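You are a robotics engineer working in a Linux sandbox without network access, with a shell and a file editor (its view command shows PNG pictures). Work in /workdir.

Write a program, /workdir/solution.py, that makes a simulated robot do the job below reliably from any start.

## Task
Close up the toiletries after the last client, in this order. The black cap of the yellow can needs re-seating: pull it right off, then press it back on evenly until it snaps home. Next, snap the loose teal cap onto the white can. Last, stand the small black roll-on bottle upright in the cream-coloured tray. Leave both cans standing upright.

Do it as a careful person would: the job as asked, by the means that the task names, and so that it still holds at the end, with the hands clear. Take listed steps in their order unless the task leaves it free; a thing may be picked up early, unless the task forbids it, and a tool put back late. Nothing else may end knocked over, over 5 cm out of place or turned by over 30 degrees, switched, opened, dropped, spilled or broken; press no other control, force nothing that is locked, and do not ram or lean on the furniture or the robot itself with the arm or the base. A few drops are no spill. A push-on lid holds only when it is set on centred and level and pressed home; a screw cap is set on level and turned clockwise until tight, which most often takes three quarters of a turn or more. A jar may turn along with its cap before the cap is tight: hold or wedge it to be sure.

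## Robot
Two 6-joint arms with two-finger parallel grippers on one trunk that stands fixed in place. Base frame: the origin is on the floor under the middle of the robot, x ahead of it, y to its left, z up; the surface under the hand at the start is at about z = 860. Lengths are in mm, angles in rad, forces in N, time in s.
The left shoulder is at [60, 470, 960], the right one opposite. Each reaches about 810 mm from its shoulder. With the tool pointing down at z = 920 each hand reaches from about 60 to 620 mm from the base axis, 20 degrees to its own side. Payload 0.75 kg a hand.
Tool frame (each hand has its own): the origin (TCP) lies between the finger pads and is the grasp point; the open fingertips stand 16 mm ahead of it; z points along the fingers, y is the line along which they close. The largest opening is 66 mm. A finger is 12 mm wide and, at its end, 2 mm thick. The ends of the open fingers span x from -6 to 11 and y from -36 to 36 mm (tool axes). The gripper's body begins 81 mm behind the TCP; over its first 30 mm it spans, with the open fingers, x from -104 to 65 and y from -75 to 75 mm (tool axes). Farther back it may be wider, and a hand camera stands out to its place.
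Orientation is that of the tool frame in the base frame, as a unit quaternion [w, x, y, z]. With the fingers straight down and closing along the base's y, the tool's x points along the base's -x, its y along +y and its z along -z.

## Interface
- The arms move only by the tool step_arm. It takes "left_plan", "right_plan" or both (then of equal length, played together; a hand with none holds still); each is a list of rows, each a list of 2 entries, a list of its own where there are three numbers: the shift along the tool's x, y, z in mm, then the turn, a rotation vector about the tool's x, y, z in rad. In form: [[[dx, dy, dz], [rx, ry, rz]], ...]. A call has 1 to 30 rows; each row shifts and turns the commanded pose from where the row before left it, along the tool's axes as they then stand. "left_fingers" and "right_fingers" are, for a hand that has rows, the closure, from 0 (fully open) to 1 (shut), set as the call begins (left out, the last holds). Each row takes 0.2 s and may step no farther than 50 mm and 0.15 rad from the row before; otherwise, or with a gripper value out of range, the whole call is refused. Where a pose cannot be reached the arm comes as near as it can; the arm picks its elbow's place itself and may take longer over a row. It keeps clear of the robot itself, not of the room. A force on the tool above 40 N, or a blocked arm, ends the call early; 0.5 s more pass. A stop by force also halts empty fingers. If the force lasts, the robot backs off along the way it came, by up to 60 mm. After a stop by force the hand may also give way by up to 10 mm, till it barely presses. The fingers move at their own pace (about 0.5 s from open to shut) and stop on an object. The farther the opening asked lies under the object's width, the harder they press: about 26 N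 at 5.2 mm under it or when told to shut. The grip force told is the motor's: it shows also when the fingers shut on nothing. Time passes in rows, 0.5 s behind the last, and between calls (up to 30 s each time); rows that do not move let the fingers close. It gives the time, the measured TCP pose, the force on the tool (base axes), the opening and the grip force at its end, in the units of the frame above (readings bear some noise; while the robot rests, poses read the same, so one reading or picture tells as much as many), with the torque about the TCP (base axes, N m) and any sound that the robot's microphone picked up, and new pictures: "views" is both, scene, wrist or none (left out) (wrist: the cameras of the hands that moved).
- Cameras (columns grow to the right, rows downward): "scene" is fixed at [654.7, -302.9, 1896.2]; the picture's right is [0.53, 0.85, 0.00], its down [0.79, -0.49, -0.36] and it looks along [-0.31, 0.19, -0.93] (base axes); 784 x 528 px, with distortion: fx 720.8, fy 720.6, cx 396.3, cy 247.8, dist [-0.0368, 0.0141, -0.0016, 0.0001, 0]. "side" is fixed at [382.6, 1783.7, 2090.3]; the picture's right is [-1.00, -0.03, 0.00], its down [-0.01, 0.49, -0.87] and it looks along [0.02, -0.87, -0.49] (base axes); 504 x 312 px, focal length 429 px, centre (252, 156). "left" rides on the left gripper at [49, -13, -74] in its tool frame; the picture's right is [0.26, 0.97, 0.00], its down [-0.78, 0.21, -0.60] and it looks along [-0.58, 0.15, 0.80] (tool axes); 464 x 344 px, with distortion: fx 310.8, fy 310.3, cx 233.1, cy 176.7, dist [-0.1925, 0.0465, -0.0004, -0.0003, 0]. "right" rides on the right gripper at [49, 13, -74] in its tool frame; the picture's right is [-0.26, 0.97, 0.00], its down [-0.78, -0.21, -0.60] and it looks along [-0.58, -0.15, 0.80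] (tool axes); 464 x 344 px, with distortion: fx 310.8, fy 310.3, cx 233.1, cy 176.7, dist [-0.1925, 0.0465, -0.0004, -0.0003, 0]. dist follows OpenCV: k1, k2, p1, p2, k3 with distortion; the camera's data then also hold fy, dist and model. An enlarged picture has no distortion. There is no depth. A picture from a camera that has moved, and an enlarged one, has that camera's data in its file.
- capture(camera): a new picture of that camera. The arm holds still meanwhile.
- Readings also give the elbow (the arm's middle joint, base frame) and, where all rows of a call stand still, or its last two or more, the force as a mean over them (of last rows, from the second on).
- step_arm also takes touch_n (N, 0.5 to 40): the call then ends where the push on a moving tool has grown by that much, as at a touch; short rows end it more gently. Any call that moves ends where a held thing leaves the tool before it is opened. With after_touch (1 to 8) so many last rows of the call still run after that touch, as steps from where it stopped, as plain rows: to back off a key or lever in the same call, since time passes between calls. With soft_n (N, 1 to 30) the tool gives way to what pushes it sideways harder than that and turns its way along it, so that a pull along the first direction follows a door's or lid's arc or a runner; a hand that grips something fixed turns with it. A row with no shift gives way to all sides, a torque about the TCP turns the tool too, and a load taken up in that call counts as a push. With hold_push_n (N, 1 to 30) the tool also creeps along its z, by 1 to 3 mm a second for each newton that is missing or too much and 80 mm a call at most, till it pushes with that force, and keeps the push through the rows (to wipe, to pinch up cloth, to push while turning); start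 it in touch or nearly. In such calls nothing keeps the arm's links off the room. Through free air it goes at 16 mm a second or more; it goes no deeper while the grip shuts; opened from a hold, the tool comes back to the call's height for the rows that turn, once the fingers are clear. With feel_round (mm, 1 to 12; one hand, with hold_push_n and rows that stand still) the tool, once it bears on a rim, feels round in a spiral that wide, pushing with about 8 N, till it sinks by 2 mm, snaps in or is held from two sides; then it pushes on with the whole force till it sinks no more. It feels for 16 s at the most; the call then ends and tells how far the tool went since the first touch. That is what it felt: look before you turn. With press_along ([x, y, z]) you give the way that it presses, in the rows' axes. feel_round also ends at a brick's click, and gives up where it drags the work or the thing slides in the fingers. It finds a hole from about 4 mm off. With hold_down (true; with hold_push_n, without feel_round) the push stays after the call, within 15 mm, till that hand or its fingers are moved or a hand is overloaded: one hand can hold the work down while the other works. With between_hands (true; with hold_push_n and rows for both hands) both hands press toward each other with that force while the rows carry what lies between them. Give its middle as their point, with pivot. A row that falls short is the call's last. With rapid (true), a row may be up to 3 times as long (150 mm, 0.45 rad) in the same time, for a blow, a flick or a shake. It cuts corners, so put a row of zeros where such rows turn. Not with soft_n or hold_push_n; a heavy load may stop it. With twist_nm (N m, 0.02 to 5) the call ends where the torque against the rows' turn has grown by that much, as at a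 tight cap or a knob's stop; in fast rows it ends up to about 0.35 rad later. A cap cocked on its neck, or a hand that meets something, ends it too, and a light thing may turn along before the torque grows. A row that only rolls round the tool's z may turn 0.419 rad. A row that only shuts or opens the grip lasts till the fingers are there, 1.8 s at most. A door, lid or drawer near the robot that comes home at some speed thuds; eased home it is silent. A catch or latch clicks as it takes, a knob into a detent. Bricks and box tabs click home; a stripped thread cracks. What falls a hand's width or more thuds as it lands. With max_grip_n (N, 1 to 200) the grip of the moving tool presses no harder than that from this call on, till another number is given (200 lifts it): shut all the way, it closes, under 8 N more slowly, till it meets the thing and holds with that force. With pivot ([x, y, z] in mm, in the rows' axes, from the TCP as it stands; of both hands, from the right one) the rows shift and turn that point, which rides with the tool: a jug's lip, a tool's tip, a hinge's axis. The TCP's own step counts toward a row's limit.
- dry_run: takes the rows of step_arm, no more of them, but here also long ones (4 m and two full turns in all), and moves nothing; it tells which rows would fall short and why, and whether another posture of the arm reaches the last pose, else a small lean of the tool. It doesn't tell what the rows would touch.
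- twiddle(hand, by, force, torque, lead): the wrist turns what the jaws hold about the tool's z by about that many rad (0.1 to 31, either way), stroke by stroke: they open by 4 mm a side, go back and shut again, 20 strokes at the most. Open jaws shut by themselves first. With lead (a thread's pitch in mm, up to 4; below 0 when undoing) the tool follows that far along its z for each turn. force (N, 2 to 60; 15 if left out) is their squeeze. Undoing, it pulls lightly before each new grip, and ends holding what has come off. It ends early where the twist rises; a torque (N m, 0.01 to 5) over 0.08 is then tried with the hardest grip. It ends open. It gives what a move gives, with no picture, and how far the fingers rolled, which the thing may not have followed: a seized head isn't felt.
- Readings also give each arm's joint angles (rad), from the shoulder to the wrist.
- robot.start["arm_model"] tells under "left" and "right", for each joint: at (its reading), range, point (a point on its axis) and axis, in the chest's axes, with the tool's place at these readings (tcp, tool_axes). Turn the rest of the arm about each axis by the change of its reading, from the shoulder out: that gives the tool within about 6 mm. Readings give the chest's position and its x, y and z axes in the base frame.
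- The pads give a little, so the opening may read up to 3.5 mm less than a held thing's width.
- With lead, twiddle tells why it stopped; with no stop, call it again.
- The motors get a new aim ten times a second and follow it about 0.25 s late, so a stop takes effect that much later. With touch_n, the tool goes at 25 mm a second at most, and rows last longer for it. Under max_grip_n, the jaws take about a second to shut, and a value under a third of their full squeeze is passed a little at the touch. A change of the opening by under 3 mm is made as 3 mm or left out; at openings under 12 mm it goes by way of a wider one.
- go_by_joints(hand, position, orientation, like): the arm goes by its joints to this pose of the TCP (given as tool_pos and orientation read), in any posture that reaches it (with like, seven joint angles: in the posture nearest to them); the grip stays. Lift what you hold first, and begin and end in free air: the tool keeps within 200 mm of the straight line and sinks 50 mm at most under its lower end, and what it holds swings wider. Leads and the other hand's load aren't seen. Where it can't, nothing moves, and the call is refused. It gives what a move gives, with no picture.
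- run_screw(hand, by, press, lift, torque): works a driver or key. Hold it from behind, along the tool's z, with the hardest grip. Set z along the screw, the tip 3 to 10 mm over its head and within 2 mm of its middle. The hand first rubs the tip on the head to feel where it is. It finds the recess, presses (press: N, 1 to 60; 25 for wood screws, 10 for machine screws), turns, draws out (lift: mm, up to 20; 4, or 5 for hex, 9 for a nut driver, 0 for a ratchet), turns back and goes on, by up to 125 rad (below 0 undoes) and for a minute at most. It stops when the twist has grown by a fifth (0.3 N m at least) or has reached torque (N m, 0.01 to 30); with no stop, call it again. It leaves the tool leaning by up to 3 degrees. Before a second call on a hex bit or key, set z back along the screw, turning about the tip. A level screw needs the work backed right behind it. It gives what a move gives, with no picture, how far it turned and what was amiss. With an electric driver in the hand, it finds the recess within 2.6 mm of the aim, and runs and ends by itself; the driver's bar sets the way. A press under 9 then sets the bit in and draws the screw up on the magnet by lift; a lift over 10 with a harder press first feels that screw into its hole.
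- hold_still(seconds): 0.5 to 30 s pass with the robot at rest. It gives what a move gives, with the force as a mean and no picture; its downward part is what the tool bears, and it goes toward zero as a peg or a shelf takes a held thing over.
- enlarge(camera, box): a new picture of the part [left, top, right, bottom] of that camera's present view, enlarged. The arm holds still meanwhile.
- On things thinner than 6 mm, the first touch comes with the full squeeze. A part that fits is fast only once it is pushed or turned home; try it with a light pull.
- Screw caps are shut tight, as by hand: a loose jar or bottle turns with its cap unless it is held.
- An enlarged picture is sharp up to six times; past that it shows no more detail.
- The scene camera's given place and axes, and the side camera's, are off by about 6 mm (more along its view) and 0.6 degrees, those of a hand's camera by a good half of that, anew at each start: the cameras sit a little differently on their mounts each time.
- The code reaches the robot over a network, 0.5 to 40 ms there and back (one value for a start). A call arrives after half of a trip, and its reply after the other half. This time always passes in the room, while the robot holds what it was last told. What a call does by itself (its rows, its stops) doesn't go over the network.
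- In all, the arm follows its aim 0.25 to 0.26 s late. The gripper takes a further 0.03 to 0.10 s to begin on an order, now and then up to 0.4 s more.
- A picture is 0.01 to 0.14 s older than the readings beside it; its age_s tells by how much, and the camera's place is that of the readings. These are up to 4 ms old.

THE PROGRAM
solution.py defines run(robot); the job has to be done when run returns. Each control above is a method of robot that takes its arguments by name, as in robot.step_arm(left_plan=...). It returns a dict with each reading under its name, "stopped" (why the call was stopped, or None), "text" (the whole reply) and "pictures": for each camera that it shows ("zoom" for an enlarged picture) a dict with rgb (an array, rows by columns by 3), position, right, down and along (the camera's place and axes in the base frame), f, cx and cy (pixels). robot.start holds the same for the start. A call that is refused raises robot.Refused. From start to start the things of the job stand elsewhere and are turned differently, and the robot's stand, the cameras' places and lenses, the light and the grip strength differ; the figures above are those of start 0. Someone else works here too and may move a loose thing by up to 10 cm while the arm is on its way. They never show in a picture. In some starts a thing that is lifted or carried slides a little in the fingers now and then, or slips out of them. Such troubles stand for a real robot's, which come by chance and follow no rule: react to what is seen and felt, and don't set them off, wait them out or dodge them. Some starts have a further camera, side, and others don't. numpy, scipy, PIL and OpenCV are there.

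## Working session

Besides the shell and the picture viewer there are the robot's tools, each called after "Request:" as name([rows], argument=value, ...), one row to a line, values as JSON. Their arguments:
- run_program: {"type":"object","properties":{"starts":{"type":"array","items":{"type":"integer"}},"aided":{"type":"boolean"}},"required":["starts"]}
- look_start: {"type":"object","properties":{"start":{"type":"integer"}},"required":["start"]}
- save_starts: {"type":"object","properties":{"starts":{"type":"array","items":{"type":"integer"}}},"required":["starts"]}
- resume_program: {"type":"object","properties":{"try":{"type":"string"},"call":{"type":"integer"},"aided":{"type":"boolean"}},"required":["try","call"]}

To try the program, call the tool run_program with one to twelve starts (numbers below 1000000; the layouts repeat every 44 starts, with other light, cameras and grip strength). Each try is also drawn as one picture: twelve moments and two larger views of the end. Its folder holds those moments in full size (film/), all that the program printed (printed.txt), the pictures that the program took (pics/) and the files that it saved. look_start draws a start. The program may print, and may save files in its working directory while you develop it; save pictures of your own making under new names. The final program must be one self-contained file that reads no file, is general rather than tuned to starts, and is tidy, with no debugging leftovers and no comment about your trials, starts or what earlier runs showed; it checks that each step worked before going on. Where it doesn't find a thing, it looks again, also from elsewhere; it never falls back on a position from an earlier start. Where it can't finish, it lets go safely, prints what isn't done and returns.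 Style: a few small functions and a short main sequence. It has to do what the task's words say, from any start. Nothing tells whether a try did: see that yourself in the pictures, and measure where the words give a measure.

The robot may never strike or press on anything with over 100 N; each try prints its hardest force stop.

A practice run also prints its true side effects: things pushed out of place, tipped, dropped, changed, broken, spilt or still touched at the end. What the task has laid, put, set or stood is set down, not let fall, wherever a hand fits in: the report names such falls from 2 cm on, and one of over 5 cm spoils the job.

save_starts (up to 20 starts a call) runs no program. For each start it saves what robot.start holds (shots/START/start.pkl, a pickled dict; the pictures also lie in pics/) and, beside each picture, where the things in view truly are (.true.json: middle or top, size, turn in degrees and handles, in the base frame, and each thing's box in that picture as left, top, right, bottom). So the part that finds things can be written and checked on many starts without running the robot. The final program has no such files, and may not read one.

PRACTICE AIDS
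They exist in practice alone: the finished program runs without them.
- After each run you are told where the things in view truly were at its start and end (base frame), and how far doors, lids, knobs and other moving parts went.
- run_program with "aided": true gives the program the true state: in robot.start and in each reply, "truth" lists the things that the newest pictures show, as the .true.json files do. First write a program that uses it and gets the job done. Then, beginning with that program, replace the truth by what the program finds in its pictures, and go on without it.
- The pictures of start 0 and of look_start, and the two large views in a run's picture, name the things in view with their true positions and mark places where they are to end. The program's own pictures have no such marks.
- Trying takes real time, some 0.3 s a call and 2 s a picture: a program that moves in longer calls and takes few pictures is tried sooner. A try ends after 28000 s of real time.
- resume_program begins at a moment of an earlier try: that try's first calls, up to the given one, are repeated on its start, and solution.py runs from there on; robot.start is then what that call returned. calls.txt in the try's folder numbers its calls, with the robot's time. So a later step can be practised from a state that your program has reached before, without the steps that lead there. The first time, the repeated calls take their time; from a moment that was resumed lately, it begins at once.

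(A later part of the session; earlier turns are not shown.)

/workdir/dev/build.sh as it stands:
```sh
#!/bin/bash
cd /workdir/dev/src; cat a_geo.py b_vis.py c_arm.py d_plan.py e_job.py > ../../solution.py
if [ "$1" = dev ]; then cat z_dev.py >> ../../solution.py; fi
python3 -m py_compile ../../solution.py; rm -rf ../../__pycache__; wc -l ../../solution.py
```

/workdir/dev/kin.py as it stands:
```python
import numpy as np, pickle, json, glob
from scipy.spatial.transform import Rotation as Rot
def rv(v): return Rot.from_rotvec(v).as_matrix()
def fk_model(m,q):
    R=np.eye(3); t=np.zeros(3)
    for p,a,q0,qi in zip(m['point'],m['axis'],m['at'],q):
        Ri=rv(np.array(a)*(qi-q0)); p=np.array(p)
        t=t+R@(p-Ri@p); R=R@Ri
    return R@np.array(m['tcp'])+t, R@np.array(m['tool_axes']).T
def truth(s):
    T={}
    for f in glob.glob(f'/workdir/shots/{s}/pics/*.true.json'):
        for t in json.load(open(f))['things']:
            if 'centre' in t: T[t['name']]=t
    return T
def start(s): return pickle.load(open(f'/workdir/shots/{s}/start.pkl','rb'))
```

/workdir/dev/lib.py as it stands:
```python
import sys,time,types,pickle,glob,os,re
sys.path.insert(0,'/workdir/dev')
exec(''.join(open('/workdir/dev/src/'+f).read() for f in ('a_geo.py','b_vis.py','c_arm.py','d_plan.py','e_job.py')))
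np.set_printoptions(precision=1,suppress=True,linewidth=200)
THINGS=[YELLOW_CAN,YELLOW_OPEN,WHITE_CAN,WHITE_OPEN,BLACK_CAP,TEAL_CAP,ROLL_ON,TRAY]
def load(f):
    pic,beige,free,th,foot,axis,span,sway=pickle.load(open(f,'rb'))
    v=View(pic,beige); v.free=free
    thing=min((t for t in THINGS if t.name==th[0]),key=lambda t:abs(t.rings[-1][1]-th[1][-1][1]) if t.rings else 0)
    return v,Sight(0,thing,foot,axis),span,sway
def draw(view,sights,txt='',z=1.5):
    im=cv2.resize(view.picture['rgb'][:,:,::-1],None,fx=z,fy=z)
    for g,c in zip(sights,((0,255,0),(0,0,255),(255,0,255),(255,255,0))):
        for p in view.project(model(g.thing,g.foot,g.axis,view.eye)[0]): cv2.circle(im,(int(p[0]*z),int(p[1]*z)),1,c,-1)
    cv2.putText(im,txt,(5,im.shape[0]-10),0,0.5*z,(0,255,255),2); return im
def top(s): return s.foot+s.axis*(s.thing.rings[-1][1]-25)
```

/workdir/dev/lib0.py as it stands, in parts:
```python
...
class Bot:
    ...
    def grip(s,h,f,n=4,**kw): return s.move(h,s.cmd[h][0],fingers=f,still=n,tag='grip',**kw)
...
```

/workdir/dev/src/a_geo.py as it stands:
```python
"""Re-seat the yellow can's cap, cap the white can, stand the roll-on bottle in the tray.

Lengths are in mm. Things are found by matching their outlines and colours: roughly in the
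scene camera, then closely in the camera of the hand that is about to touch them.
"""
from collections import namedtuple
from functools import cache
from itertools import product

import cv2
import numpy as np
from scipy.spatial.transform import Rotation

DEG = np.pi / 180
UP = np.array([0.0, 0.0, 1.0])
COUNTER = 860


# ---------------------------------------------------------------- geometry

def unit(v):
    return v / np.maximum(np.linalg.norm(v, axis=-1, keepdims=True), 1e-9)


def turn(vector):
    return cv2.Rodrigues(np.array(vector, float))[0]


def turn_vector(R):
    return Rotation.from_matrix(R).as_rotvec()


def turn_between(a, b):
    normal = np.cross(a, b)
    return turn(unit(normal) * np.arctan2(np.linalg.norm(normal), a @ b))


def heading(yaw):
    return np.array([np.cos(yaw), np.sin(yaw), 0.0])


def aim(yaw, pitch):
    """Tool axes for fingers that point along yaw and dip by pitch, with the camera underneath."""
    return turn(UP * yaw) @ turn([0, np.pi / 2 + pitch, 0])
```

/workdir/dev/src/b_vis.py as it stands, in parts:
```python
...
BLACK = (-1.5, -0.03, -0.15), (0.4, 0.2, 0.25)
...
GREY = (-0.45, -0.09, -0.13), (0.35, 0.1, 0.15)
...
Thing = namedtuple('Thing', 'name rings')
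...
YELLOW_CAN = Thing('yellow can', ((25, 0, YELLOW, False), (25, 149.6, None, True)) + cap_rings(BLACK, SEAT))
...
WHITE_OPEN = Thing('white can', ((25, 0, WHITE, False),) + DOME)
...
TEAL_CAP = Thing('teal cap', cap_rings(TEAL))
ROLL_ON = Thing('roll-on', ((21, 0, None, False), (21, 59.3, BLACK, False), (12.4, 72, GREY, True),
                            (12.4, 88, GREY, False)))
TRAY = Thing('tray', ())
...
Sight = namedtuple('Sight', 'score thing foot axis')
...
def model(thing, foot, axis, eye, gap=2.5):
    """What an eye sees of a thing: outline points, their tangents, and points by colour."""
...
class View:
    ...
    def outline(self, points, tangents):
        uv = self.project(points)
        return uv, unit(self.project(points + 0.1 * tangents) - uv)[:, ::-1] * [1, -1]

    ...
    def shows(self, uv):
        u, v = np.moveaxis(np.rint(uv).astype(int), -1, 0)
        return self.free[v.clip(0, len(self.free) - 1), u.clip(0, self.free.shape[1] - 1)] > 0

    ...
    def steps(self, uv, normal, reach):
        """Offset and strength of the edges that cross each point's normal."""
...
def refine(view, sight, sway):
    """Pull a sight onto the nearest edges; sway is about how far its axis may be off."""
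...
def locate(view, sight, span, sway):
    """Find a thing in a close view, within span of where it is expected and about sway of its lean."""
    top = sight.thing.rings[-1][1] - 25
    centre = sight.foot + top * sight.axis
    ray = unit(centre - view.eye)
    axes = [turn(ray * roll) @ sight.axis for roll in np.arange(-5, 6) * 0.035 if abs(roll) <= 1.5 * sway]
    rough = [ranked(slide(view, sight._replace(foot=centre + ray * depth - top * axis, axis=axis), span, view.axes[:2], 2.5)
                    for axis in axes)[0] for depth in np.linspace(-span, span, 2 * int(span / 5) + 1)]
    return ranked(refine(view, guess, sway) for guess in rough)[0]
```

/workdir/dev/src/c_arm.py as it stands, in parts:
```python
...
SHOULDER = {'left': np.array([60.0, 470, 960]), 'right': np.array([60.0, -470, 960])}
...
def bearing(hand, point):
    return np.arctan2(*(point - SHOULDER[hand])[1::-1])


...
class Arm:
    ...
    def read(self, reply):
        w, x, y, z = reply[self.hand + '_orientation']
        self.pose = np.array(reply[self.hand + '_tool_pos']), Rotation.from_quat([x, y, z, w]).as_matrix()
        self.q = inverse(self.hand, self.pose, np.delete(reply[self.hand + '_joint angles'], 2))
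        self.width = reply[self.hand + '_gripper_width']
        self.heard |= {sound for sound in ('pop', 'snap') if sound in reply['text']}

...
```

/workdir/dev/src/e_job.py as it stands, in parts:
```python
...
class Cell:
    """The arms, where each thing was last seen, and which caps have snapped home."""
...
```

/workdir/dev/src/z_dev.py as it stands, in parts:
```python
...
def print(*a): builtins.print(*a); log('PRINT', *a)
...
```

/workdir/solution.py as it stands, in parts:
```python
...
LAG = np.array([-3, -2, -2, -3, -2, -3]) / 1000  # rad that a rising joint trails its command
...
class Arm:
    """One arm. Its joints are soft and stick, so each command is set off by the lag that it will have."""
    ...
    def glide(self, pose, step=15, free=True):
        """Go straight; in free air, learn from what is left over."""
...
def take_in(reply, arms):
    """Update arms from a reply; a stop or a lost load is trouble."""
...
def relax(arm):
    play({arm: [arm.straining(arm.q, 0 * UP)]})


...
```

View /tmp/m.png

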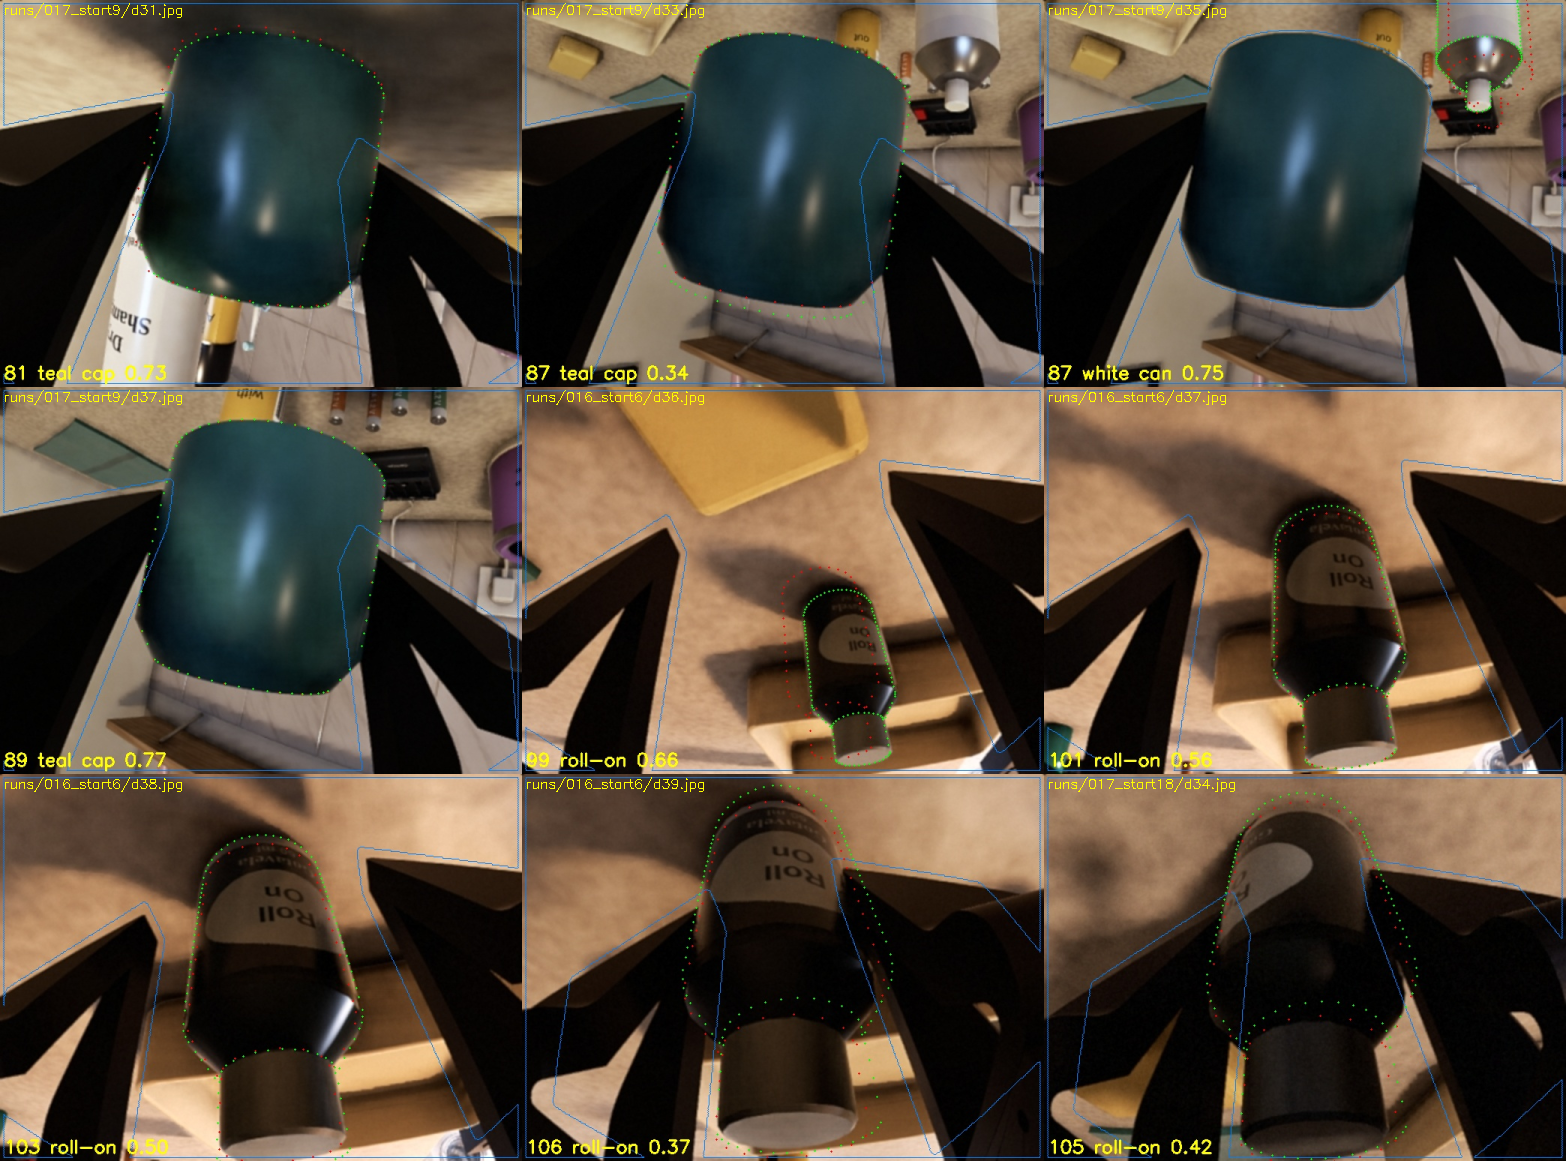

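```bash
cd /workdir; cat dev/cal.py; python3 -c "
import sys; sys.path.insert(0,'dev')
from kin import truth
print(truth(0)['roll on bottle']); print(truth(0)['sorting tray'])"; python3 - <<'E'
import cv2,pickle
ims=[]
for f in ('016_start6/v38','017_start12/v40','017_start15/v30','016_start4/v35'):
    p=pickle.load(open(f'/workdir/runs/{f}.pkl','rb'))[0]['rgb'][:,:,::-1]
    p=((p/255.)**0.55*255).astype('uint8')[:,110:380]
    ims.append(cv2.resize(p,None,fx=1.5,fy=1.5,interpolation=cv2.INTER_CUBIC))
cv2.imwrite('/tmp/m.png',cv2.hconcat(ims))
E
```

```text
exec(open('/workdir/dev/lib.py').read())
from scipy.spatial import cKDTree
def shape(kind,P):
    r,seat,zc,h,rt,ring,r1=P
    cap=lambda z:((r,z,BLACK,True),(r1,z+zc,BLACK,False),(rt,z+h,BLACK,False))
    return Thing('x',cap(0)) if kind=='cap' else Thing('x',((25,0,YELLOW,False),(25,ring,None,True),(24.9,ring+0.2,None,False),(24,seat-0.1,None,False))+cap(seat))
P=np.array([26.2,151.5,40,48.5,21.2,149.6,26.2]); free=[0,1,2,3,4,6]
V=[]
for run in sorted(glob.glob('runs/01[145]_start*')):
    log=open(run+'/out.txt').read()
    for m in re.finditer(r'SEE d(\d+) (.*?) s=([\d.]+)',log):
        if float(m[3])<0.5 or int(m[1])>22 or (run.endswith('015_start19') and int(m[1])>12) or run.endswith('014_start8'): continue
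        v,s,span,sway=load(f'{run}/v{m[1]}.pkl')
        if s.thing not in (YELLOW_CAN,BLACK_CAP) or (s.thing is YELLOW_CAN and v.eye[2]<1000): continue
        r=locate(v,s,span,sway); V.append([run[5:]+':'+m[1],v,'cap' if s.thing is BLACK_CAP else 'can',r])
print(len(V))
def resid(v,th,foot,axis,px):
    pts,tan,_=model(th,foot,axis,v.eye,0.7); uv,n=v.outline(pts,tan); k=cKDTree(uv).query(px[0])[1]
    return ((px[0]-uv[k])*n[k]).sum(1)*np.sign((n[k]*px[1]).sum(1))
for it in range(5):
    H=np.zeros((len(free),)*2); g=np.zeros(len(free)); sc=[]
    for e in V:
        name,v,kind,r=e; th=shape(kind,P); r=e[3]=refine(v,r._replace(thing=th),0.01); sc.append(r.score)
        pts,tan,_=model(th,r.foot,r.axis,v.eye); uv,n=v.outline(pts,tan); ok=v.shows(uv); uv,n=uv[ok],n[ok]
        off,st=v.steps(uv,n,4); w=st**2*np.exp(-0.5*(off/2)**2); k=w.argmax(1); o=off[np.arange(len(uv)),k]; w=w.max(1)
        px=(uv+o[:,None]*n,n); r0=resid(v,th,r.foot,r.axis,px); cols=[]
        for d in np.eye(3): cols.append((resid(v,th,r.foot+0.1*d,r.axis,px)-r0)/0.1)
        for d in np.eye(3)[:2]: cols.append((resid(v,th,r.foot,unit(r.axis+0.0005*d),px)-r0)/0.0005)
        for i in free: cols.append((resid(v,shape(kind,P+0.1*np.eye(7)[i]),r.foot,r.axis,px)-r0)/0.1)
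        J=np.stack(cols,1); w=w*(abs(J[:,[0,1,2,5,6,7,8,9,10]]).max(1)<8); A=(J.T*w)@J; b=-J.T@(w*r0); S=A[5:,:5]@np.linalg.inv(A[:5,:5])
        H+=A[5:,5:]-S@A[:5,5:]; g+=b[5:]-S@b[:5]
    P[free]+=np.linalg.solve(H,g); print(P.round(2).tolist(),np.mean(sc).round(3),np.min(sc).round(2),np.sqrt(np.diag(np.linalg.inv(H))).round(3).tolist())
{'name': 'roll on bottle', 'centre': [465.0, -360.0, 904.0], 'size': [42.0, 42.0, 88.0], 'yaw': 82.0, 'tilt': 0, 'foot_top_z': [860.0, 948.0]}
{'name': 'sorting tray', 'centre': [395.0, -156.0, 882.0], 'size': [170.0, 200.0, 45.0], 'yaw': 103.0, 'tilt': 0, 'foot_top_z': [860.0, 905.0], 'box': [-13, -10, 76, 112]}
```

View /tmp/m.png

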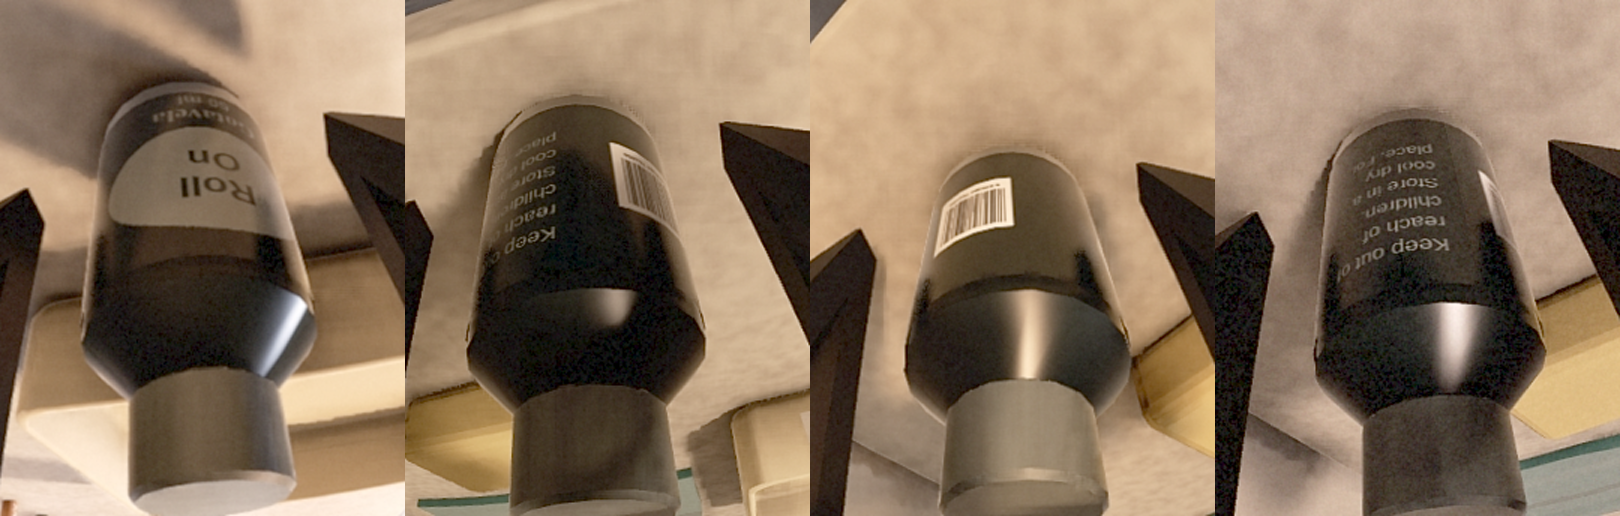

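```bash
cd /workdir; sed -i 's/2 \* int(span \/ 5) + 1)\]/2 * int(span \/ 5) + 3)]/' dev/src/b_vis.py; cat > dev/cal2.py <<'E'
exec(open('/workdir/dev/lib.py').read())
from scipy.spatial import cKDTree
def shape(P):
    zl,zs,rc,zn,zc,rt=P
    return Thing('roll-on',((21,zl,None,False),(21,zs,BLACK,False),(rc,zn,GREY,True),(rc,zc,GREY,False),(rt,88,GREY,False)))
P=np.array([5,59.3,11.8,72,86.5,10.5]); free=[0,1,2,3,4,5]
V=[]
for run in sorted(glob.glob('runs/01[67]_start*')):
    log=open(run+'/out.txt').read()
    for m in list(re.finditer(r'SEE d(\d+) (roll-on) s=([\d.]+)',log))[:3]:
        v,s,span,sway=load(f'{run}/v{m[1]}.pkl')
        r=locate(v,s._replace(thing=shape(P)),min(span,20),0.04); V.append([run[5:]+':'+m[1],v,r])
print(len(V),np.mean([e[2].score for e in V]))
def resid(v,th,foot,axis,px):
    pts,tan,_=model(th,foot,axis,v.eye,0.7); uv,n=v.outline(pts,tan); k=cKDTree(uv).query(px[0])[1]
    return ((px[0]-uv[k])*n[k]).sum(1)*np.sign((n[k]*px[1]).sum(1))
for it in range(8):
    H=np.zeros((len(free),)*2); g=np.zeros(len(free)); sc=[]
    for e in V:
        name,v,r=e; th=shape(P); r=e[2]=refine(v,r._replace(thing=th),0.02); sc.append(r.score)
        pts,tan,_=model(th,r.foot,r.axis,v.eye); uv,n=v.outline(pts,tan); ok=v.shows(uv); uv,n=uv[ok],n[ok]
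        off,st=v.steps(uv,n,4); w=st**2*np.exp(-0.5*(off/2)**2); k=w.argmax(1); o=off[np.arange(len(uv)),k]; w=w.max(1)
        px=(uv+o[:,None]*n,n); r0=resid(v,th,r.foot,r.axis,px); cols=[]
        for d in np.eye(3): cols.append((resid(v,th,r.foot+0.1*d,r.axis,px)-r0)/0.1)
        for d in np.eye(3)[:2]: cols.append((resid(v,th,r.foot,unit(r.axis+0.0005*d),px)-r0)/0.0005)
        for i in free: cols.append((resid(v,shape(P+0.1*np.eye(6)[i]),r.foot,r.axis,px)-r0)/0.1)
        J=np.stack(cols,1); w=w*(abs(J[:,[0,1,2,5,6,7,8,9,10]]).max(1)<8); A=(J.T*w)@J; b=-J.T@(w*r0); S=A[5:,:5]@np.linalg.inv(A[:5,:5])
        H+=A[5:,5:]-S@A[:5,5:]; g+=b[5:]-S@b[:5]
    P[free]+=np.linalg.solve(H,g); print(P.round(2).tolist(),np.mean(sc).round(3),np.min(sc).round(2),np.sqrt(np.diag(np.linalg.inv(H))).round(3).tolist())
for i in range(0,len(V),3): print(V[i][0],*['%.2f %s %s |'%(e[2].score,top(e[2])-top(V[i+2][2]),e[2].axis[:2]/DEG) for e in V[i:i+3]])
E
python3 dev/cal2.py
```

```text
45 0.6044205317430903
[5.09, 59.57, 12.01, 71.95, 86.79, 11.19] 0.594 0.49 [0.146, 0.107, 0.021, 0.11, 0.12, 0.172]
[4.86, 59.57, 12.1, 71.84, 87.03, 11.29] 0.611 0.51 [0.135, 0.101, 0.02, 0.103, 0.141, 0.132]
[4.75, 59.61, 12.15, 71.78, 87.13, 11.39] 0.622 0.54 [0.13, 0.102, 0.019, 0.104, 0.118, 0.143]
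[4.63, 59.62, 12.2, 71.69, 87.18, 11.42] 0.627 0.56 [0.131, 0.097, 0.02, 0.103, 0.11, 0.142]
[4.45, 59.59, 12.21, 71.62, 87.23, 11.42] 0.633 0.57 [0.131, 0.102, 0.02, 0.103, 0.112, 0.148]
[4.38, 59.56, 12.22, 71.54, 87.26, 11.39] 0.636 0.56 [0.131, 0.105, 0.02, 0.108, 0.108, 0.161]
[4.37, 59.55, 12.23, 71.51, 87.25, 11.36] 0.637 0.56 [0.131, 0.108, 0.02, 0.107, 0.103, 0.181]
[4.36, 59.53, 12.24, 71.47, 87.23, 11.34] 0.637 0.56 [0.132, 0.108, 0.02, 0.112, 0.103, 0.186]
016_start0:50 0.59 [-1.3  2.9 -1.8] [1.2 1. ] | 0.58 [-0.1  1.8 -1.4] [1.3 0.9] | 0.64 [0. 0. 0.] [-2.  1.] |
016_start19:34 0.62 [-0.4 -2.8 -5.3] [4.3 0.2] | 0.63 [ 0.8 -0.8 -1.6] [0.2 0.2] | 0.63 [0. 0. 0.] [0.8 0.4] |
016_start2:38 0.60 [-0.5  0.3 -1.1] [1.6 1.1] | 0.65 [0.2 0.2 0.2] [-2.   2.1] | 0.63 [0. 0. 0.] [-1.3  1.9] |
016_start4:33 0.67 [-0.9 -1.5  0.2] [ 0.6 -2.1] | 0.65 [ 1.9 -1.4 -0.9] [-2.1 -0.7] | 0.70 [0. 0. 0.] [-2.7 -0.4] |
016_start5:41 0.68 [ 1.2  1.8 -2.1] [-3.4  2.3] | 0.62 [1.3 1.8 0.1] [-3.5  2.1] | 0.63 [0. 0. 0.] [-3.5  2.3] |
016_start6:36 0.61 [ 0.6 -2.4  1. ] [-0.7  0.6] | 0.63 [ 0.4  1.9 -0.5] [ 0.2 -1.7] | 0.60 [0. 0. 0.] [0.  0.5] |
016_start8:32 0.62 [ 0.8 -4.1 -2.5] [2.3 1.2] | 0.63 [ 1.8 -1.2 -1.6] [-0.6  0.4] | 0.61 [0. 0. 0.] [-0.8  0.3] |
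017_start10:42 0.67 [ 0.8  4.2 -1.3] [ 1.3 -0.5] | 0.61 [-0.5  1.1  0.3] [-2.4 -2.2] | 0.66 [0. 0. 0.] [-1.9 -2.1] |
017_start11:36 0.60 [-5.8  2.9 -3.1] [1.9 1.8] | 0.56 [-3.6  1.4 -0.5] [0.3 1.5] | 0.60 [0. 0. 0.] [0.7 1.8] |
017_start12:38 0.70 [-1.6  2.  -1.3] [ 0.4 -4.6] | 0.63 [-0.4 -0.8  1.2] [-3.8 -3.2] | 0.66 [0. 0. 0.] [-3.  -3.3] |
017_start13:41 0.66 [ 4.7 -1.  -0.4] [-2.6 -0.1] | 0.64 [ 0.9 -0.8 -0.1] [-2.5 -0.3] | 0.61 [0. 0. 0.] [-2.3 -0.3] |
017_start15:28 0.71 [ 4.5 -3.6 -4. ] [0.2 2.2] | 0.70 [ 2.7 -1.7 -2.9] [-0.1  2.4] | 0.61 [0. 0. 0.] [-1.3  2.8] |
017_start16:36 0.70 [-3.3 -0.2 -7. ] [0.3 1.9] | 0.62 [-1.4 -0.1 -2.8] [-0.4  1.4] | 0.67 [0. 0. 0.] [-1.1  1.4] |
017_start18:31 0.67 [-3.   8.3 -2.2] [ 1.9 -1.6] | 0.63 [ 0.8  2.9 -1.4] [-1.2 -2.5] | 0.63 [0. 0. 0.] [-1.3 -2.3] |
017_start9:43 0.64 [-2.4 -4.7 -3. ] [ 3.3 -1.1] | 0.64 [-0.3 -2.3 -0.9] [-0.7 -0. ] | 0.64 [0. 0. 0.] [-0.1 -0.1] |
```

```bash
cd /workdir; cat > dev/t11.py <<'E'
exec(open('/workdir/dev/lib.py').read())
TOP=((21,59.5,BLACK,False),(12.2,71.5,GREY,True),(12.2,87.2,GREY,False),(11.3,88,GREY,False))
M={'label':Thing('roll-on',((21,4.4,None,False),)+TOP),'both':Thing('roll-on',((21,0,None,False),(21,4.4,None,True))+TOP)}
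for key,th in M.items():
  for sw in ((0.01,0.003),(0.02,0.01)):
    S=[];Dd=[];T=[]
    for run in sorted(glob.glob('runs/01[67]_start*')):
        log=open(run+'/out.txt').read(); ms=list(re.finditer(r'SEE d(\d+) (roll-on) s=([\d.]+)',log))[:4]
        if len(ms)<4: continue
        r=None; sc=[]; tops=[]; ax=[]
        for m,(span,sway) in zip(ms,((20,0.06),(12,sw[0]),(7,sw[1]),(4,0.02))):
            v,s,_,_=load(f'{run}/v{m[1]}.pkl'); r=locate(v,r or s._replace(thing=th),span,sway); sc.append(r.score); tops.append(top(r)); ax.append(r.axis[:2]/DEG)
        S.append(sc); Dd.append(np.linalg.norm(np.diff(tops,axis=0),axis=1)); T.append(np.linalg.norm(np.diff(ax,axis=0),axis=1))
    print(key,sw,'mean',np.mean(S,0).round(2).tolist(),'min',np.min(S,0).round(2).tolist(),'move',np.mean(Dd,0),np.max(Dd,0),'tilt',np.mean(T,0),np.max(T,0))
E
python3 dev/t11.py
```

```text
label (0.01, 0.003) mean [0.67, 0.63, 0.61, 0.66] min [0.63, 0.55, 0.51, 0.61] move [3.5 2.4 1.9] [7.3 5.1 4.2] tilt [0.2 0.  1. ] [0.4 0.1 1.9]
label (0.02, 0.01) mean [0.67, 0.63, 0.62, 0.66] min [0.63, 0.55, 0.55, 0.62] move [3.6 2.3 2.1] [6.6 4.6 3.5] tilt [0.5 0.3 1. ] [1.7 0.6 1.5]
both (0.01, 0.003) mean [0.65, 0.6, 0.59, 0.64] min [0.6, 0.51, 0.55, 0.58] move [3.2 2.3 1.7] [6.4 5.7 2.6] tilt [0.2 0.  0.7] [0.4 0.1 1.2]
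both (0.02, 0.01) mean [0.65, 0.61, 0.61, 0.64] min [0.6, 0.51, 0.56, 0.56] move [3.3 2.2 1.8] [6.3 4.5 2.7] tilt [0.3 0.3 0.8] [0.6 0.6 1.2]
```

```bash
cd /workdir; python3 - <<'E'
p='dev/src/b_vis.py'; s=open(p).read()
s=s.replace("""ROLL_ON = Thing('roll-on', ((21, 0, None, False), (21, 59.3, BLACK, False), (12.4, 72, GREY, True),
                            (12.4, 88, GREY, False)))""","""ROLL_ON = Thing('roll-on', ((21, 4.4, None, False), (21, 59.5, BLACK, False), (12.2, 71.5, GREY, True),
                            (12.2, 87.2, GREY, False), (11.3, 88, GREY, False)))""")
open(p,'w').write(s)
E
for d in runs/017_* runs/016_*; do echo -n "${d:5} "; for k in Ro Tr Tc W; do grep -o "$k([^)]*)" $d/out.txt | head -2 | tr '\n' ' '; echo -n "| "; done; echo; done
```

```text
017_start10 Ro(262,-359,z860,t0) Ro(262,-357,z860,t0) | Tr(515,-291,z860,t0) | Tc(390,180,z860,t0) Tc(391,179,z860,t0) | W(514,35,z860,t0) W(512,36,z860,t0) | 
017_start11 Ro(320,-416,z860,t0) Ro(320,-415,z860,t0) | Tr(388,-246,z860,t0) | Tc(390,230,z860,t0) Tc(391,230,z860,t0) | W(534,94,z860,t0) W(536,96,z860,t0) | 
017_start12 Ro(321,-492,z860,t0) Ro(322,-494,z860,t0) | Tr(581,-359,z860,t0) | Tc(440,130,z860,t0) Tc(442,130,z861,t0) | W(582,49,z860,t0) W(581,49,z860,t0) | 
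017_start13 Ro(316,-317,z860,t0) Ro(316,-317,z876,t1) | Tr(532,-241,z860,t0) | Tc(390,230,z860,t0) Tc(392,230,z861,t0) | W(512,118,z860,t0) | 
017_start15 Ro(299,-593,z860,t0) Ro(300,-593,z860,t0) | Tr(345,-301,z860,t0) | Tc(390,130,z860,t0) Tc(390,129,z861,t0) | W(502,109,z860,t0) W(503,110,z860,t0) | 
017_start16 Ro(315,-446,z860,t0) Ro(314,-446,z875,t1) | Tr(328,-267,z860,t0) | Tc(390,180,z860,t0) Tc(391,180,z860,t0) | W(408,90,z860,t0) | 
017_start17 Ro(522,-406,z860,t0) | Tr(647,-244,z860,t0) | Tc(490,180,z860,t0) | W(596,151,z860,t0) | 
017_start18 Ro(347,-407,z860,t0) Ro(348,-408,z860,t0) | Tr(592,-255,z860,t0) | Tc(440,180,z860,t0) Tc(440,177,z877,t0) | W(571,18,z860,t0) W(574,14,z860,t0) | 
017_start7 Ro(387,-474,z860,t0) | Tr(428,-260,z860,t0) | Tc(490,180,z860,t0) Tc(489,179,z860,t0) | W(630,22,z860,t0) | 
017_start9 Ro(315,-544,z860,t0) Ro(315,-547,z860,t0) | Tr(381,-252,z860,t0) | Tc(440,180,z860,t0) Tc(442,180,z861,t0) | W(472,71,z860,t0) W(473,70,z860,t0) | 
016_start0 Ro(465,-360,z860,t0) Ro(465,-359,z860,t0) | Tr(395,-156,z860,t0) | Tc(390,230,z860,t0) Tc(391,230,z860,t0) | W(540,73,z860,t0) W(537,72,z860,t0) | 
016_start1 Ro(361,-334,z860,t0) | Tr(346,-145,z860,t0) | Tc(390,230,z860,t0) | W(412,149,z860,t0) | 
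016_start19 Ro(313,-418,z860,t0) Ro(314,-419,z860,t0) | Tr(388,-241,z860,t0) | Tc(390,230,z860,t0) Tc(392,230,z861,t0) | W(486,84,z860,t0) W(485,84,z860,t0) | 
016_start2 Ro(262,-512,z860,t0) Ro(263,-512,z860,t0) | Tr(496,-322,z860,t0) | Tc(390,130,z860,t0) Tc(391,130,z860,t0) | W(506,45,z860,t0) W(505,45,z860,t0) | 
016_start4 Ro(351,-544,z860,t0) Ro(352,-545,z860,t0) | Tr(384,-277,z860,t0) | Tc(440,180,z860,t0) Tc(441,180,z860,t0) | W(575,84,z860,t0) W(572,87,z860,t0) | 
016_start5 Ro(386,-344,z860,t0) Ro(387,-342,z860,t0) | Tr(554,-265,z860,t0) | Tc(440,180,z860,t0) Tc(441,179,z860,t0) | W(592,98,z860,t0) | 
016_start6 Ro(483,-300,z860,t0) Ro(484,-300,z860,t0) | Tr(461,-163,z860,t0) | Tc(490,230,z860,t0) Tc(491,230,z860,t0) | W(603,177,z860,t0) W(603,176,z860,t0) | 
016_start8 Ro(319,-400,z860,t0) Ro(320,-399,z860,t0) | Tr(497,-287,z860,t0) | Tc(390,130,z860,t0) Tc(390,129,z860,t0) | W(464,66,z860,t0) W(464,65,z860,t0) | 
```

```bash
cd /workdir; cat > dev/t10.py <<'E'
exec(open('/workdir/dev/lib.py').read())
from kin import truth,start
np.set_printoptions(precision=0,suppress=True,linewidth=200)
FIX={14:{'dry shampoo cap':(440,130)},21:{'dry shampoo cap':(440,130)},20:{'sorting tray':(636,-201)}}
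def mk(s):
    T=truth(s); c=Cell.__new__(Cell); c.arms={h:types.SimpleNamespace(hand=h,load=None) for h in SHOULDER}; c.seen={}
    for n,th in (('mousse can',YELLOW_CAN),('dry shampoo can',WHITE_OPEN),('dry shampoo cap',TEAL_CAP),('roll on bottle',ROLL_ON),('sorting tray',TRAY)):
        t=T.get(n) or dict(centre=FIX[s][n],yaw=20)
        c.seen[th.name]=Sight(1,th,np.r_[t['centre'][:2],860.],heading(t['yaw']*DEG) if th is TRAY else UP)
    return c
def g(hand,foot,grip): return f'h{grip.height:.0f} p{grip.pitch/DEG:.0f} s{(grip.yaw-bearing(hand,foot))/DEG:.0f}'
def rad(s): return [int(np.linalg.norm((s.foot-SHOULDER[h])[:2])) for h in SHOULDER]
E
python3 - <<'E'
exec(open('/workdir/dev/t10.py').read())
o=[(s,rad(c.seen['yellow can']),rad(c.seen['white can'])) for s in range(44) for c in [mk(s)]]
print('Y',[(s,y) for s,y,w in sorted(o,key=lambda t:-min(t[1]))[:14]])
print('W',[(s,w) for s,y,w in sorted(o,key=lambda t:-min(t[2]))[:10]])
E
```

```text
Y [(20, [736, 794]), (37, [738, 714]), (6, [681, 680]), (34, [678, 709]), (9, [747, 673]), (17, [767, 673]), (39, [700, 664]), (12, [784, 662]), (41, [717, 658]), (35, [821, 657]), (31, [655, 681]), (5, [776, 650]), (7, [820, 647]), (30, [662, 647])]
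W [(7, [724, 752]), (35, [693, 858]), (18, [682, 706]), (12, [670, 736]), (20, [667, 861]), (24, [659, 734]), (37, [653, 766]), (39, [650, 752]), (5, [649, 778]), (36, [655, 646])]
```

```bash
cd /workdir; cat dev/src/x1.py; cat > dev/src/x2.py <<'E'

def bare_arm(robot, hand, q_lag=None):
    arm = Arm.__new__(Arm); arm.robot, arm.hand, arm.heard = robot, hand, set(); arm.read(robot.start)
    arm.lag, arm.load = LAG, None; arm.command = arm.pose; return arm
def _run(robot):
    arm = bare_arm(robot, 'left')
    import json
    # last command is unknown: reset it by a tiny go_by_joints
    p, R = arm.pose; x, y, z, w = Rotation.from_matrix(R).as_quat().tolist()
    take_in(robot.go_by_joints(hand='left', position=p.tolist(), orientation=[w, x, y, z], like=np.insert(arm.q, 2, 0).tolist()), [arm]); arm.command = p, R
    h = heading(bearing('left', p))
    robot.capture(camera='scene')
    for back in (20, 40, 60, 90, 120):
        arm.glide((p - back * h + 3 * UP, R), step=8, free=False); robot.capture(camera='scene')
    for back in (120, 90, 60, 40, 20):
        arm.glide((p - back * h + 20 * UP, R), step=8, free=False); robot.capture(camera='scene')
        arm.glide((p - back * h - 3 * UP, R), step=8, free=False); robot.capture(camera='scene')
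E
dev/build.sh dev; cat dev/src/x2.py >> solution.py
```

```text
def run(robot):
    robot=_Robot(robot)
    a=Arm.__new__(Arm); a.robot=robot; a.hand='right'; a.read(robot.start); a.command=a.pose; a.lag=LAG; a.load=None
    a.command=forward('right',a.q-LAG)
    p0,R0=a.pose
    for dz in (10,20,30,45,60,60,30,15):
        a.glide((p0+dz*UP,R0),free=False); robot.capture(camera='right')
1041 ../../solution.py
```

Request:
resume_program(try="017_start17", call=12, aided=true)

```text
start 17: the program ran to its end; ended at 49 s after 32 calls; force stops 0; side effects: mousse is still touched; picture: runs/018_start17/film.png
truly, at the start (base frame, mm): mousse can middle [603.0, -72.0, 950.0], turned -147.0 degrees; dry shampoo can middle [596.0, 151.0, 950.0], turned -53.0 degrees; roll on bottle middle [522.0, -406.0, 904.0], turned 179.0 degrees; sorting tray top [647.0, -244.0, 864.0], turned -84.0 degrees; dry shampoo cap middle [490.0, 180.0, 884.0], turned -90.0 degrees; mousse cap middle [603.0, -72.0, 1035.0], turned -147.0 degrees; sorting tray middle [647.0, -244.0, 882.0], turned -84.0 degrees
truly, at the end (base frame, mm): mousse can middle [588.0, -55.0, 952.0], turned -147.0 degrees; dry shampoo can middle [596.0, 151.0, 950.0], turned -53.0 degrees; roll on bottle middle [522.0, -406.0, 904.0], turned 179.0 degrees; sorting tray top [647.0, -244.0, 864.0], turned -84.0 degrees; mousse cap middle [594.0, -61.0, 1037.0], turned -147.0 degrees; rechargeable battery middle [730.0, -26.0, 885.0], turned -90.0 degrees; rechargeable battery middle [730.0, 38.0, 885.0], turned -90.0 degrees; rechargeable battery middle [750.0, 6.0, 885.0], turned -90.0 degrees; sorting tray middle [647.0, -244.0, 882.0], turned -84.0 degrees; rechargeable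 battery middle [750.0, 70.0, 885.0], turned -90.0 degrees; electric toothbrush middle [800.0, -180.0, 971.0], turned -90.0 degrees; dry shampoo cap middle [490.0, 180.0, 884.0], turned -90.0 degrees; wax tin middle [720.0, 200.0, 895.0], turned -90.0 degrees; battery charger switch middle [882.0, -44.0, 880.0], turned to 0.0 degrees (shut 0.0, open 20.0); wax warmer dial middle [823.0, 190.0, 903.0], turned to 0.0 degrees (shut 0.0, open 240.0); battery charger middle [922.0, -10.0, 874.0], turned -90.0 degrees
truly, parts that move: wax warmer dial turns from 0 (shut) to 240 (open) degrees: 0 at the start, 0 to 0 on the way, 0 at the end; battery charger switch turns from 0 (shut) to 20 (open) degrees: 0 at the start, 0 to 0 on the way, 0 at the end
```

```bash
cd /workdir; dev/lg 018_start17 0 100 | sed 's/Bc([^)]*)//' | cut -c1-150
```

```text
 TRUE Y(604,-72,z860,t0) W(596,151,z860,t0) Ro(522,-406,z860,t0)  Tr(647,-244,z860,t0) Tc(490,180,z860,t0)
 1 _run_code._run t=30 l [596.9 -77 987.2] q5=-0.34 F=[-2 3 7] w=46.5
 3 glide t=31 l [582.5 -62 987.5] q5=-0.43 F=[21 -22 -7] w=46.5 e=[-0.4 0.7 -2.7] r=0.1
 TRUE Y(590,-57,z860,t0) 
 5 glide t=32 l [569.7 -49.1 987.5] q5=-0.50 F=[18 -19 -7] w=46.5 e=[0.8 -0.6 -2.7] r=0.2
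 TRUE Y(577,-43,z860,t0) 
 7 glide t=33 l [555.4 -34.8 987.3] q5=-0.56 F=[17 -17 -8] w=46.5 e=[0.5 -0.6 -2.9] r=0.3
 TRUE Y(563,-29,z860,t0) 
 9 glide t=35 l [533.9 -13.4 987.3] q5=-0.64 F=[15 -16 -8] w=46.5 e=[0 -0.6 -2.9] r=0.1
 TRUE Y(542,-8,z860,t0) 
 11 glide t=36 l [513 7.5 987.2] q5=-0.71 F=[14 -14 -8] w=46.5 e=[0.2 -1.1 -3] r=0.2
 TRUE Y(521,13,z860,t0) 
 13 glide t=37 l [513 9.4 998.6] q5=-0.66 F=[-1 -1 -13] w=46.5 e=[0.2 0.8 -8.6] r=1.1
 TRUE Y(521,15,z871,t1) 
 15 glide t=38 l [513.3 9.9 987.1] q5=-0.72 F=[-2 4 10] w=46.5 e=[0.5 1.3 2.9] r=0.3
 TRUE Y(521,16,z860,t1) 
 17 glide t=40 l [533.9 -12.8 996.2] q5=-0.59 F=[-12 15 1] w=46.5 e=[0 -0 -11] r=1.1
 TRUE Y(541,-6,z869,t3) 
 19 glide t=41 l [533.8 -13.6 987.1] q5=-0.65 F=[1 0 8] w=46.5 e=[-0.1 -0.8 2.9] r=0.5
 TRUE Y(541,-7,z860,t2) 
 21 glide t=43 l [554.7 -34.4 995.5] q5=-0.51 F=[-15 16 1] w=46.5 e=[-0.2 -0.2 -11.7] r=1.1
 TRUE Y(561,-27,z868,t4) 
 23 glide t=44 l [555.1 -34.7 987.4] q5=-0.56 F=[0 1 8] w=46.2 e=[0.2 -0.5 3.2] r=0.4
 TRUE Y(562,-28,z860,t3) 
 25 glide t=45 l [568.5 -48.3 993.5] q5=-0.46 F=[-17 17 0] w=46.2 e=[-0.4 0.2 -13.7] r=1.0
 TRUE Y(574,-41,z865,t5) 
 27 glide t=46 l [568.6 -48.8 987.5] q5=-0.50 F=[1 -0 9] w=46.2 e=[-0.3 -0.3 3.3] r=0.2
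 TRUE Y(574,-41,z860,t4) 
 29 glide t=48 l [583.3 -62.3 992.6] q5=-0.38 F=[-20 19 1] w=46.2 e=[0.4 0.4 -14.6] r=1.3
 TRUE Y(588,-54,z864,t6) 
 31 glide t=48 l [583.2 -62.8 987.6] q5=-0.43 F=[2 -4 9] w=46.2 e=[0.3 -0.1 3.4] r=0.5
 TRUE Y(588,-55,z859,t6) 
cpu 0
```

```bash
cd /workdir; python3 - <<'E'
p='dev/src/x2.py'; s=open(p).read()
s=s[:s.index("    for back in (20, 40")]
s=s.replace("arm = bare_arm(robot, 'left')","hand = min(SHOULDER, key=lambda h: robot.start[h + '_gripper_width']); arm = bare_arm(robot, hand)").replace("hand='left'","hand=hand").replace("bearing('left', p)","bearing(hand, p)")
s+="""    for up in (3, 8, 14):
        arm.glide((p - 120 * h + 3 * UP, R), step=8, free=False); robot.capture(camera='scene')
        arm.glide((p - 120 * h + up * UP, R), step=8, free=False); robot.capture(camera='scene')
        arm.glide((p + up * UP, R), step=8, free=False); robot.capture(camera='scene')
        arm.glide((p - 4 * UP, R), step=8, free=False); relax(arm); robot.capture(camera='scene')
"""
open(p,'w').write(s)
E
dev/build.sh dev; cat dev/src/x2.py >> solution.py
```

```text
1041 ../../solution.py
```

Request:
resume_program(try="017_start17", call=12, aided=true)

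```text
start 17: the program ran to its end; ended at 60 s after 29 calls; force stops 0; side effects: mousse is still touched; picture: runs/019_start17/film.png
truly, at the start (base frame, mm): mousse can middle [603.0, -72.0, 950.0], turned -147.0 degrees; dry shampoo can middle [596.0, 151.0, 950.0], turned -53.0 degrees; roll on bottle middle [522.0, -406.0, 904.0], turned 179.0 degrees; sorting tray top [647.0, -244.0, 864.0], turned -84.0 degrees; dry shampoo cap middle [490.0, 180.0, 884.0], turned -90.0 degrees; mousse cap middle [603.0, -72.0, 1035.0], turned -147.0 degrees; sorting tray middle [647.0, -244.0, 882.0], turned -84.0 degrees
truly, at the end (base frame, mm): mousse can middle [604.0, -71.0, 950.0], turned -147.0 degrees; dry shampoo can middle [596.0, 151.0, 950.0], turned -53.0 degrees; roll on bottle middle [522.0, -406.0, 904.0], turned 179.0 degrees; sorting tray top [647.0, -244.0, 864.0], turned -84.0 degrees; mousse cap middle [606.0, -72.0, 1036.0], turned -147.0 degrees; rechargeable battery middle [730.0, -26.0, 885.0], turned -90.0 degrees; rechargeable battery middle [750.0, 6.0, 885.0], turned -90.0 degrees; rechargeable battery middle [730.0, 38.0, 885.0], turned -90.0 degrees; sorting tray middle [647.0, -244.0, 882.0], turned -84.0 degrees; rechargeable battery middle [750.0, 70.0, 885.0], turned -90.0 degrees; electric toothbrush middle [800.0, -180.0, 971.0], turned -90.0 degrees; dry shampoo cap middle [490.0, 180.0, 884.0], turned -90.0 degrees; battery charger switch middle [882.0, -44.0, 880.0], turned to 0.0 degrees (shut 0.0, open 20.0); wax tin middle [720.0, 200.0, 895.0], turned -90.0 degrees; battery charger middle [922.0, -10.0, 874.0], turned -90.0 degrees; wax warmer dial middle [823.0, 190.0, 903.0], turned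 to 0.0 degrees (shut 0.0, open 240.0)
truly, parts that move: battery charger switch turns from 0 (shut) to 20 (open) degrees: 0 at the start, 0 to 0 on the way, 0 at the end; wax warmer dial turns from 0 (shut) to 240 (open) degrees: 0 at the start, 0 to 0 on the way, 0 at the end
```

Request:
resume_program(try="017_start12", call=13, aided=true)

```text
start 12: the program ran to its end; ended at 62 s after 29 calls; force stops 0; side effects: mousse is still touched; picture: runs/020_start12/film.png
truly, at the start (base frame, mm): mousse can middle [605.0, -94.0, 950.0], turned 41.0 degrees; dry shampoo can middle [582.0, 49.0, 950.0], turned 36.0 degrees; roll on bottle middle [321.0, -492.0, 904.0], turned 78.0 degrees; sorting tray top [581.0, -359.0, 864.0], turned -85.0 degrees; dry shampoo cap middle [440.0, 130.0, 884.0], turned -90.0 degrees; mousse cap middle [605.0, -94.0, 1035.0], turned 41.0 degrees; sorting tray middle [581.0, -359.0, 882.0], turned -85.0 degrees
truly, at the end (base frame, mm): mousse can middle [604.0, -94.0, 950.0], turned 40.0 degrees; dry shampoo can middle [582.0, 49.0, 950.0], turned 36.0 degrees; roll on bottle middle [321.0, -492.0, 904.0], turned 78.0 degrees; sorting tray top [581.0, -359.0, 864.0], turned -85.0 degrees; mousse cap middle [604.0, -94.0, 1036.0], turned 40.0 degrees; rechargeable battery middle [680.0, -76.0, 885.0], turned -90.0 degrees; rechargeable battery middle [700.0, -44.0, 885.0], turned -90.0 degrees; rechargeable battery middle [680.0, -12.0, 885.0], turned -90.0 degrees; rechargeable battery middle [700.0, 20.0, 885.0], turned -90.0 degrees; electric toothbrush middle [750.0, -230.0, 971.0], turned -90.0 degrees; battery charger switch middle [832.0, -94.0, 880.0], turned to 0.0 degrees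 (shut 0.0, open 20.0); wax tin middle [670.0, 150.0, 895.0], turned -90.0 degrees; charger contact spring middle [864.0, -90.0, 883.0], slid to -0.0 (shut 0.0, open 5.0); charger contact spring middle [864.0, -70.0, 883.0], slid to -0.0 (shut 0.0, open 5.0); charger contact spring middle [864.0, -50.0, 883.0], slid to -0.0 (shut 0.0, open 5.0); charger contact spring middle [864.0, -30.0, 883.0], slid to -0.0 (shut 0.0, open 5.0)
truly, parts that move: battery charger switch turns from 0 (shut) to 20 (open) degrees: 0 at the start, 0 to 0 on the way, 0 at the end; charger contact spring slides from 0 (shut) to 5 (open) mm: -0 at the start, -0 to -0 on the way, -0 at the end
```

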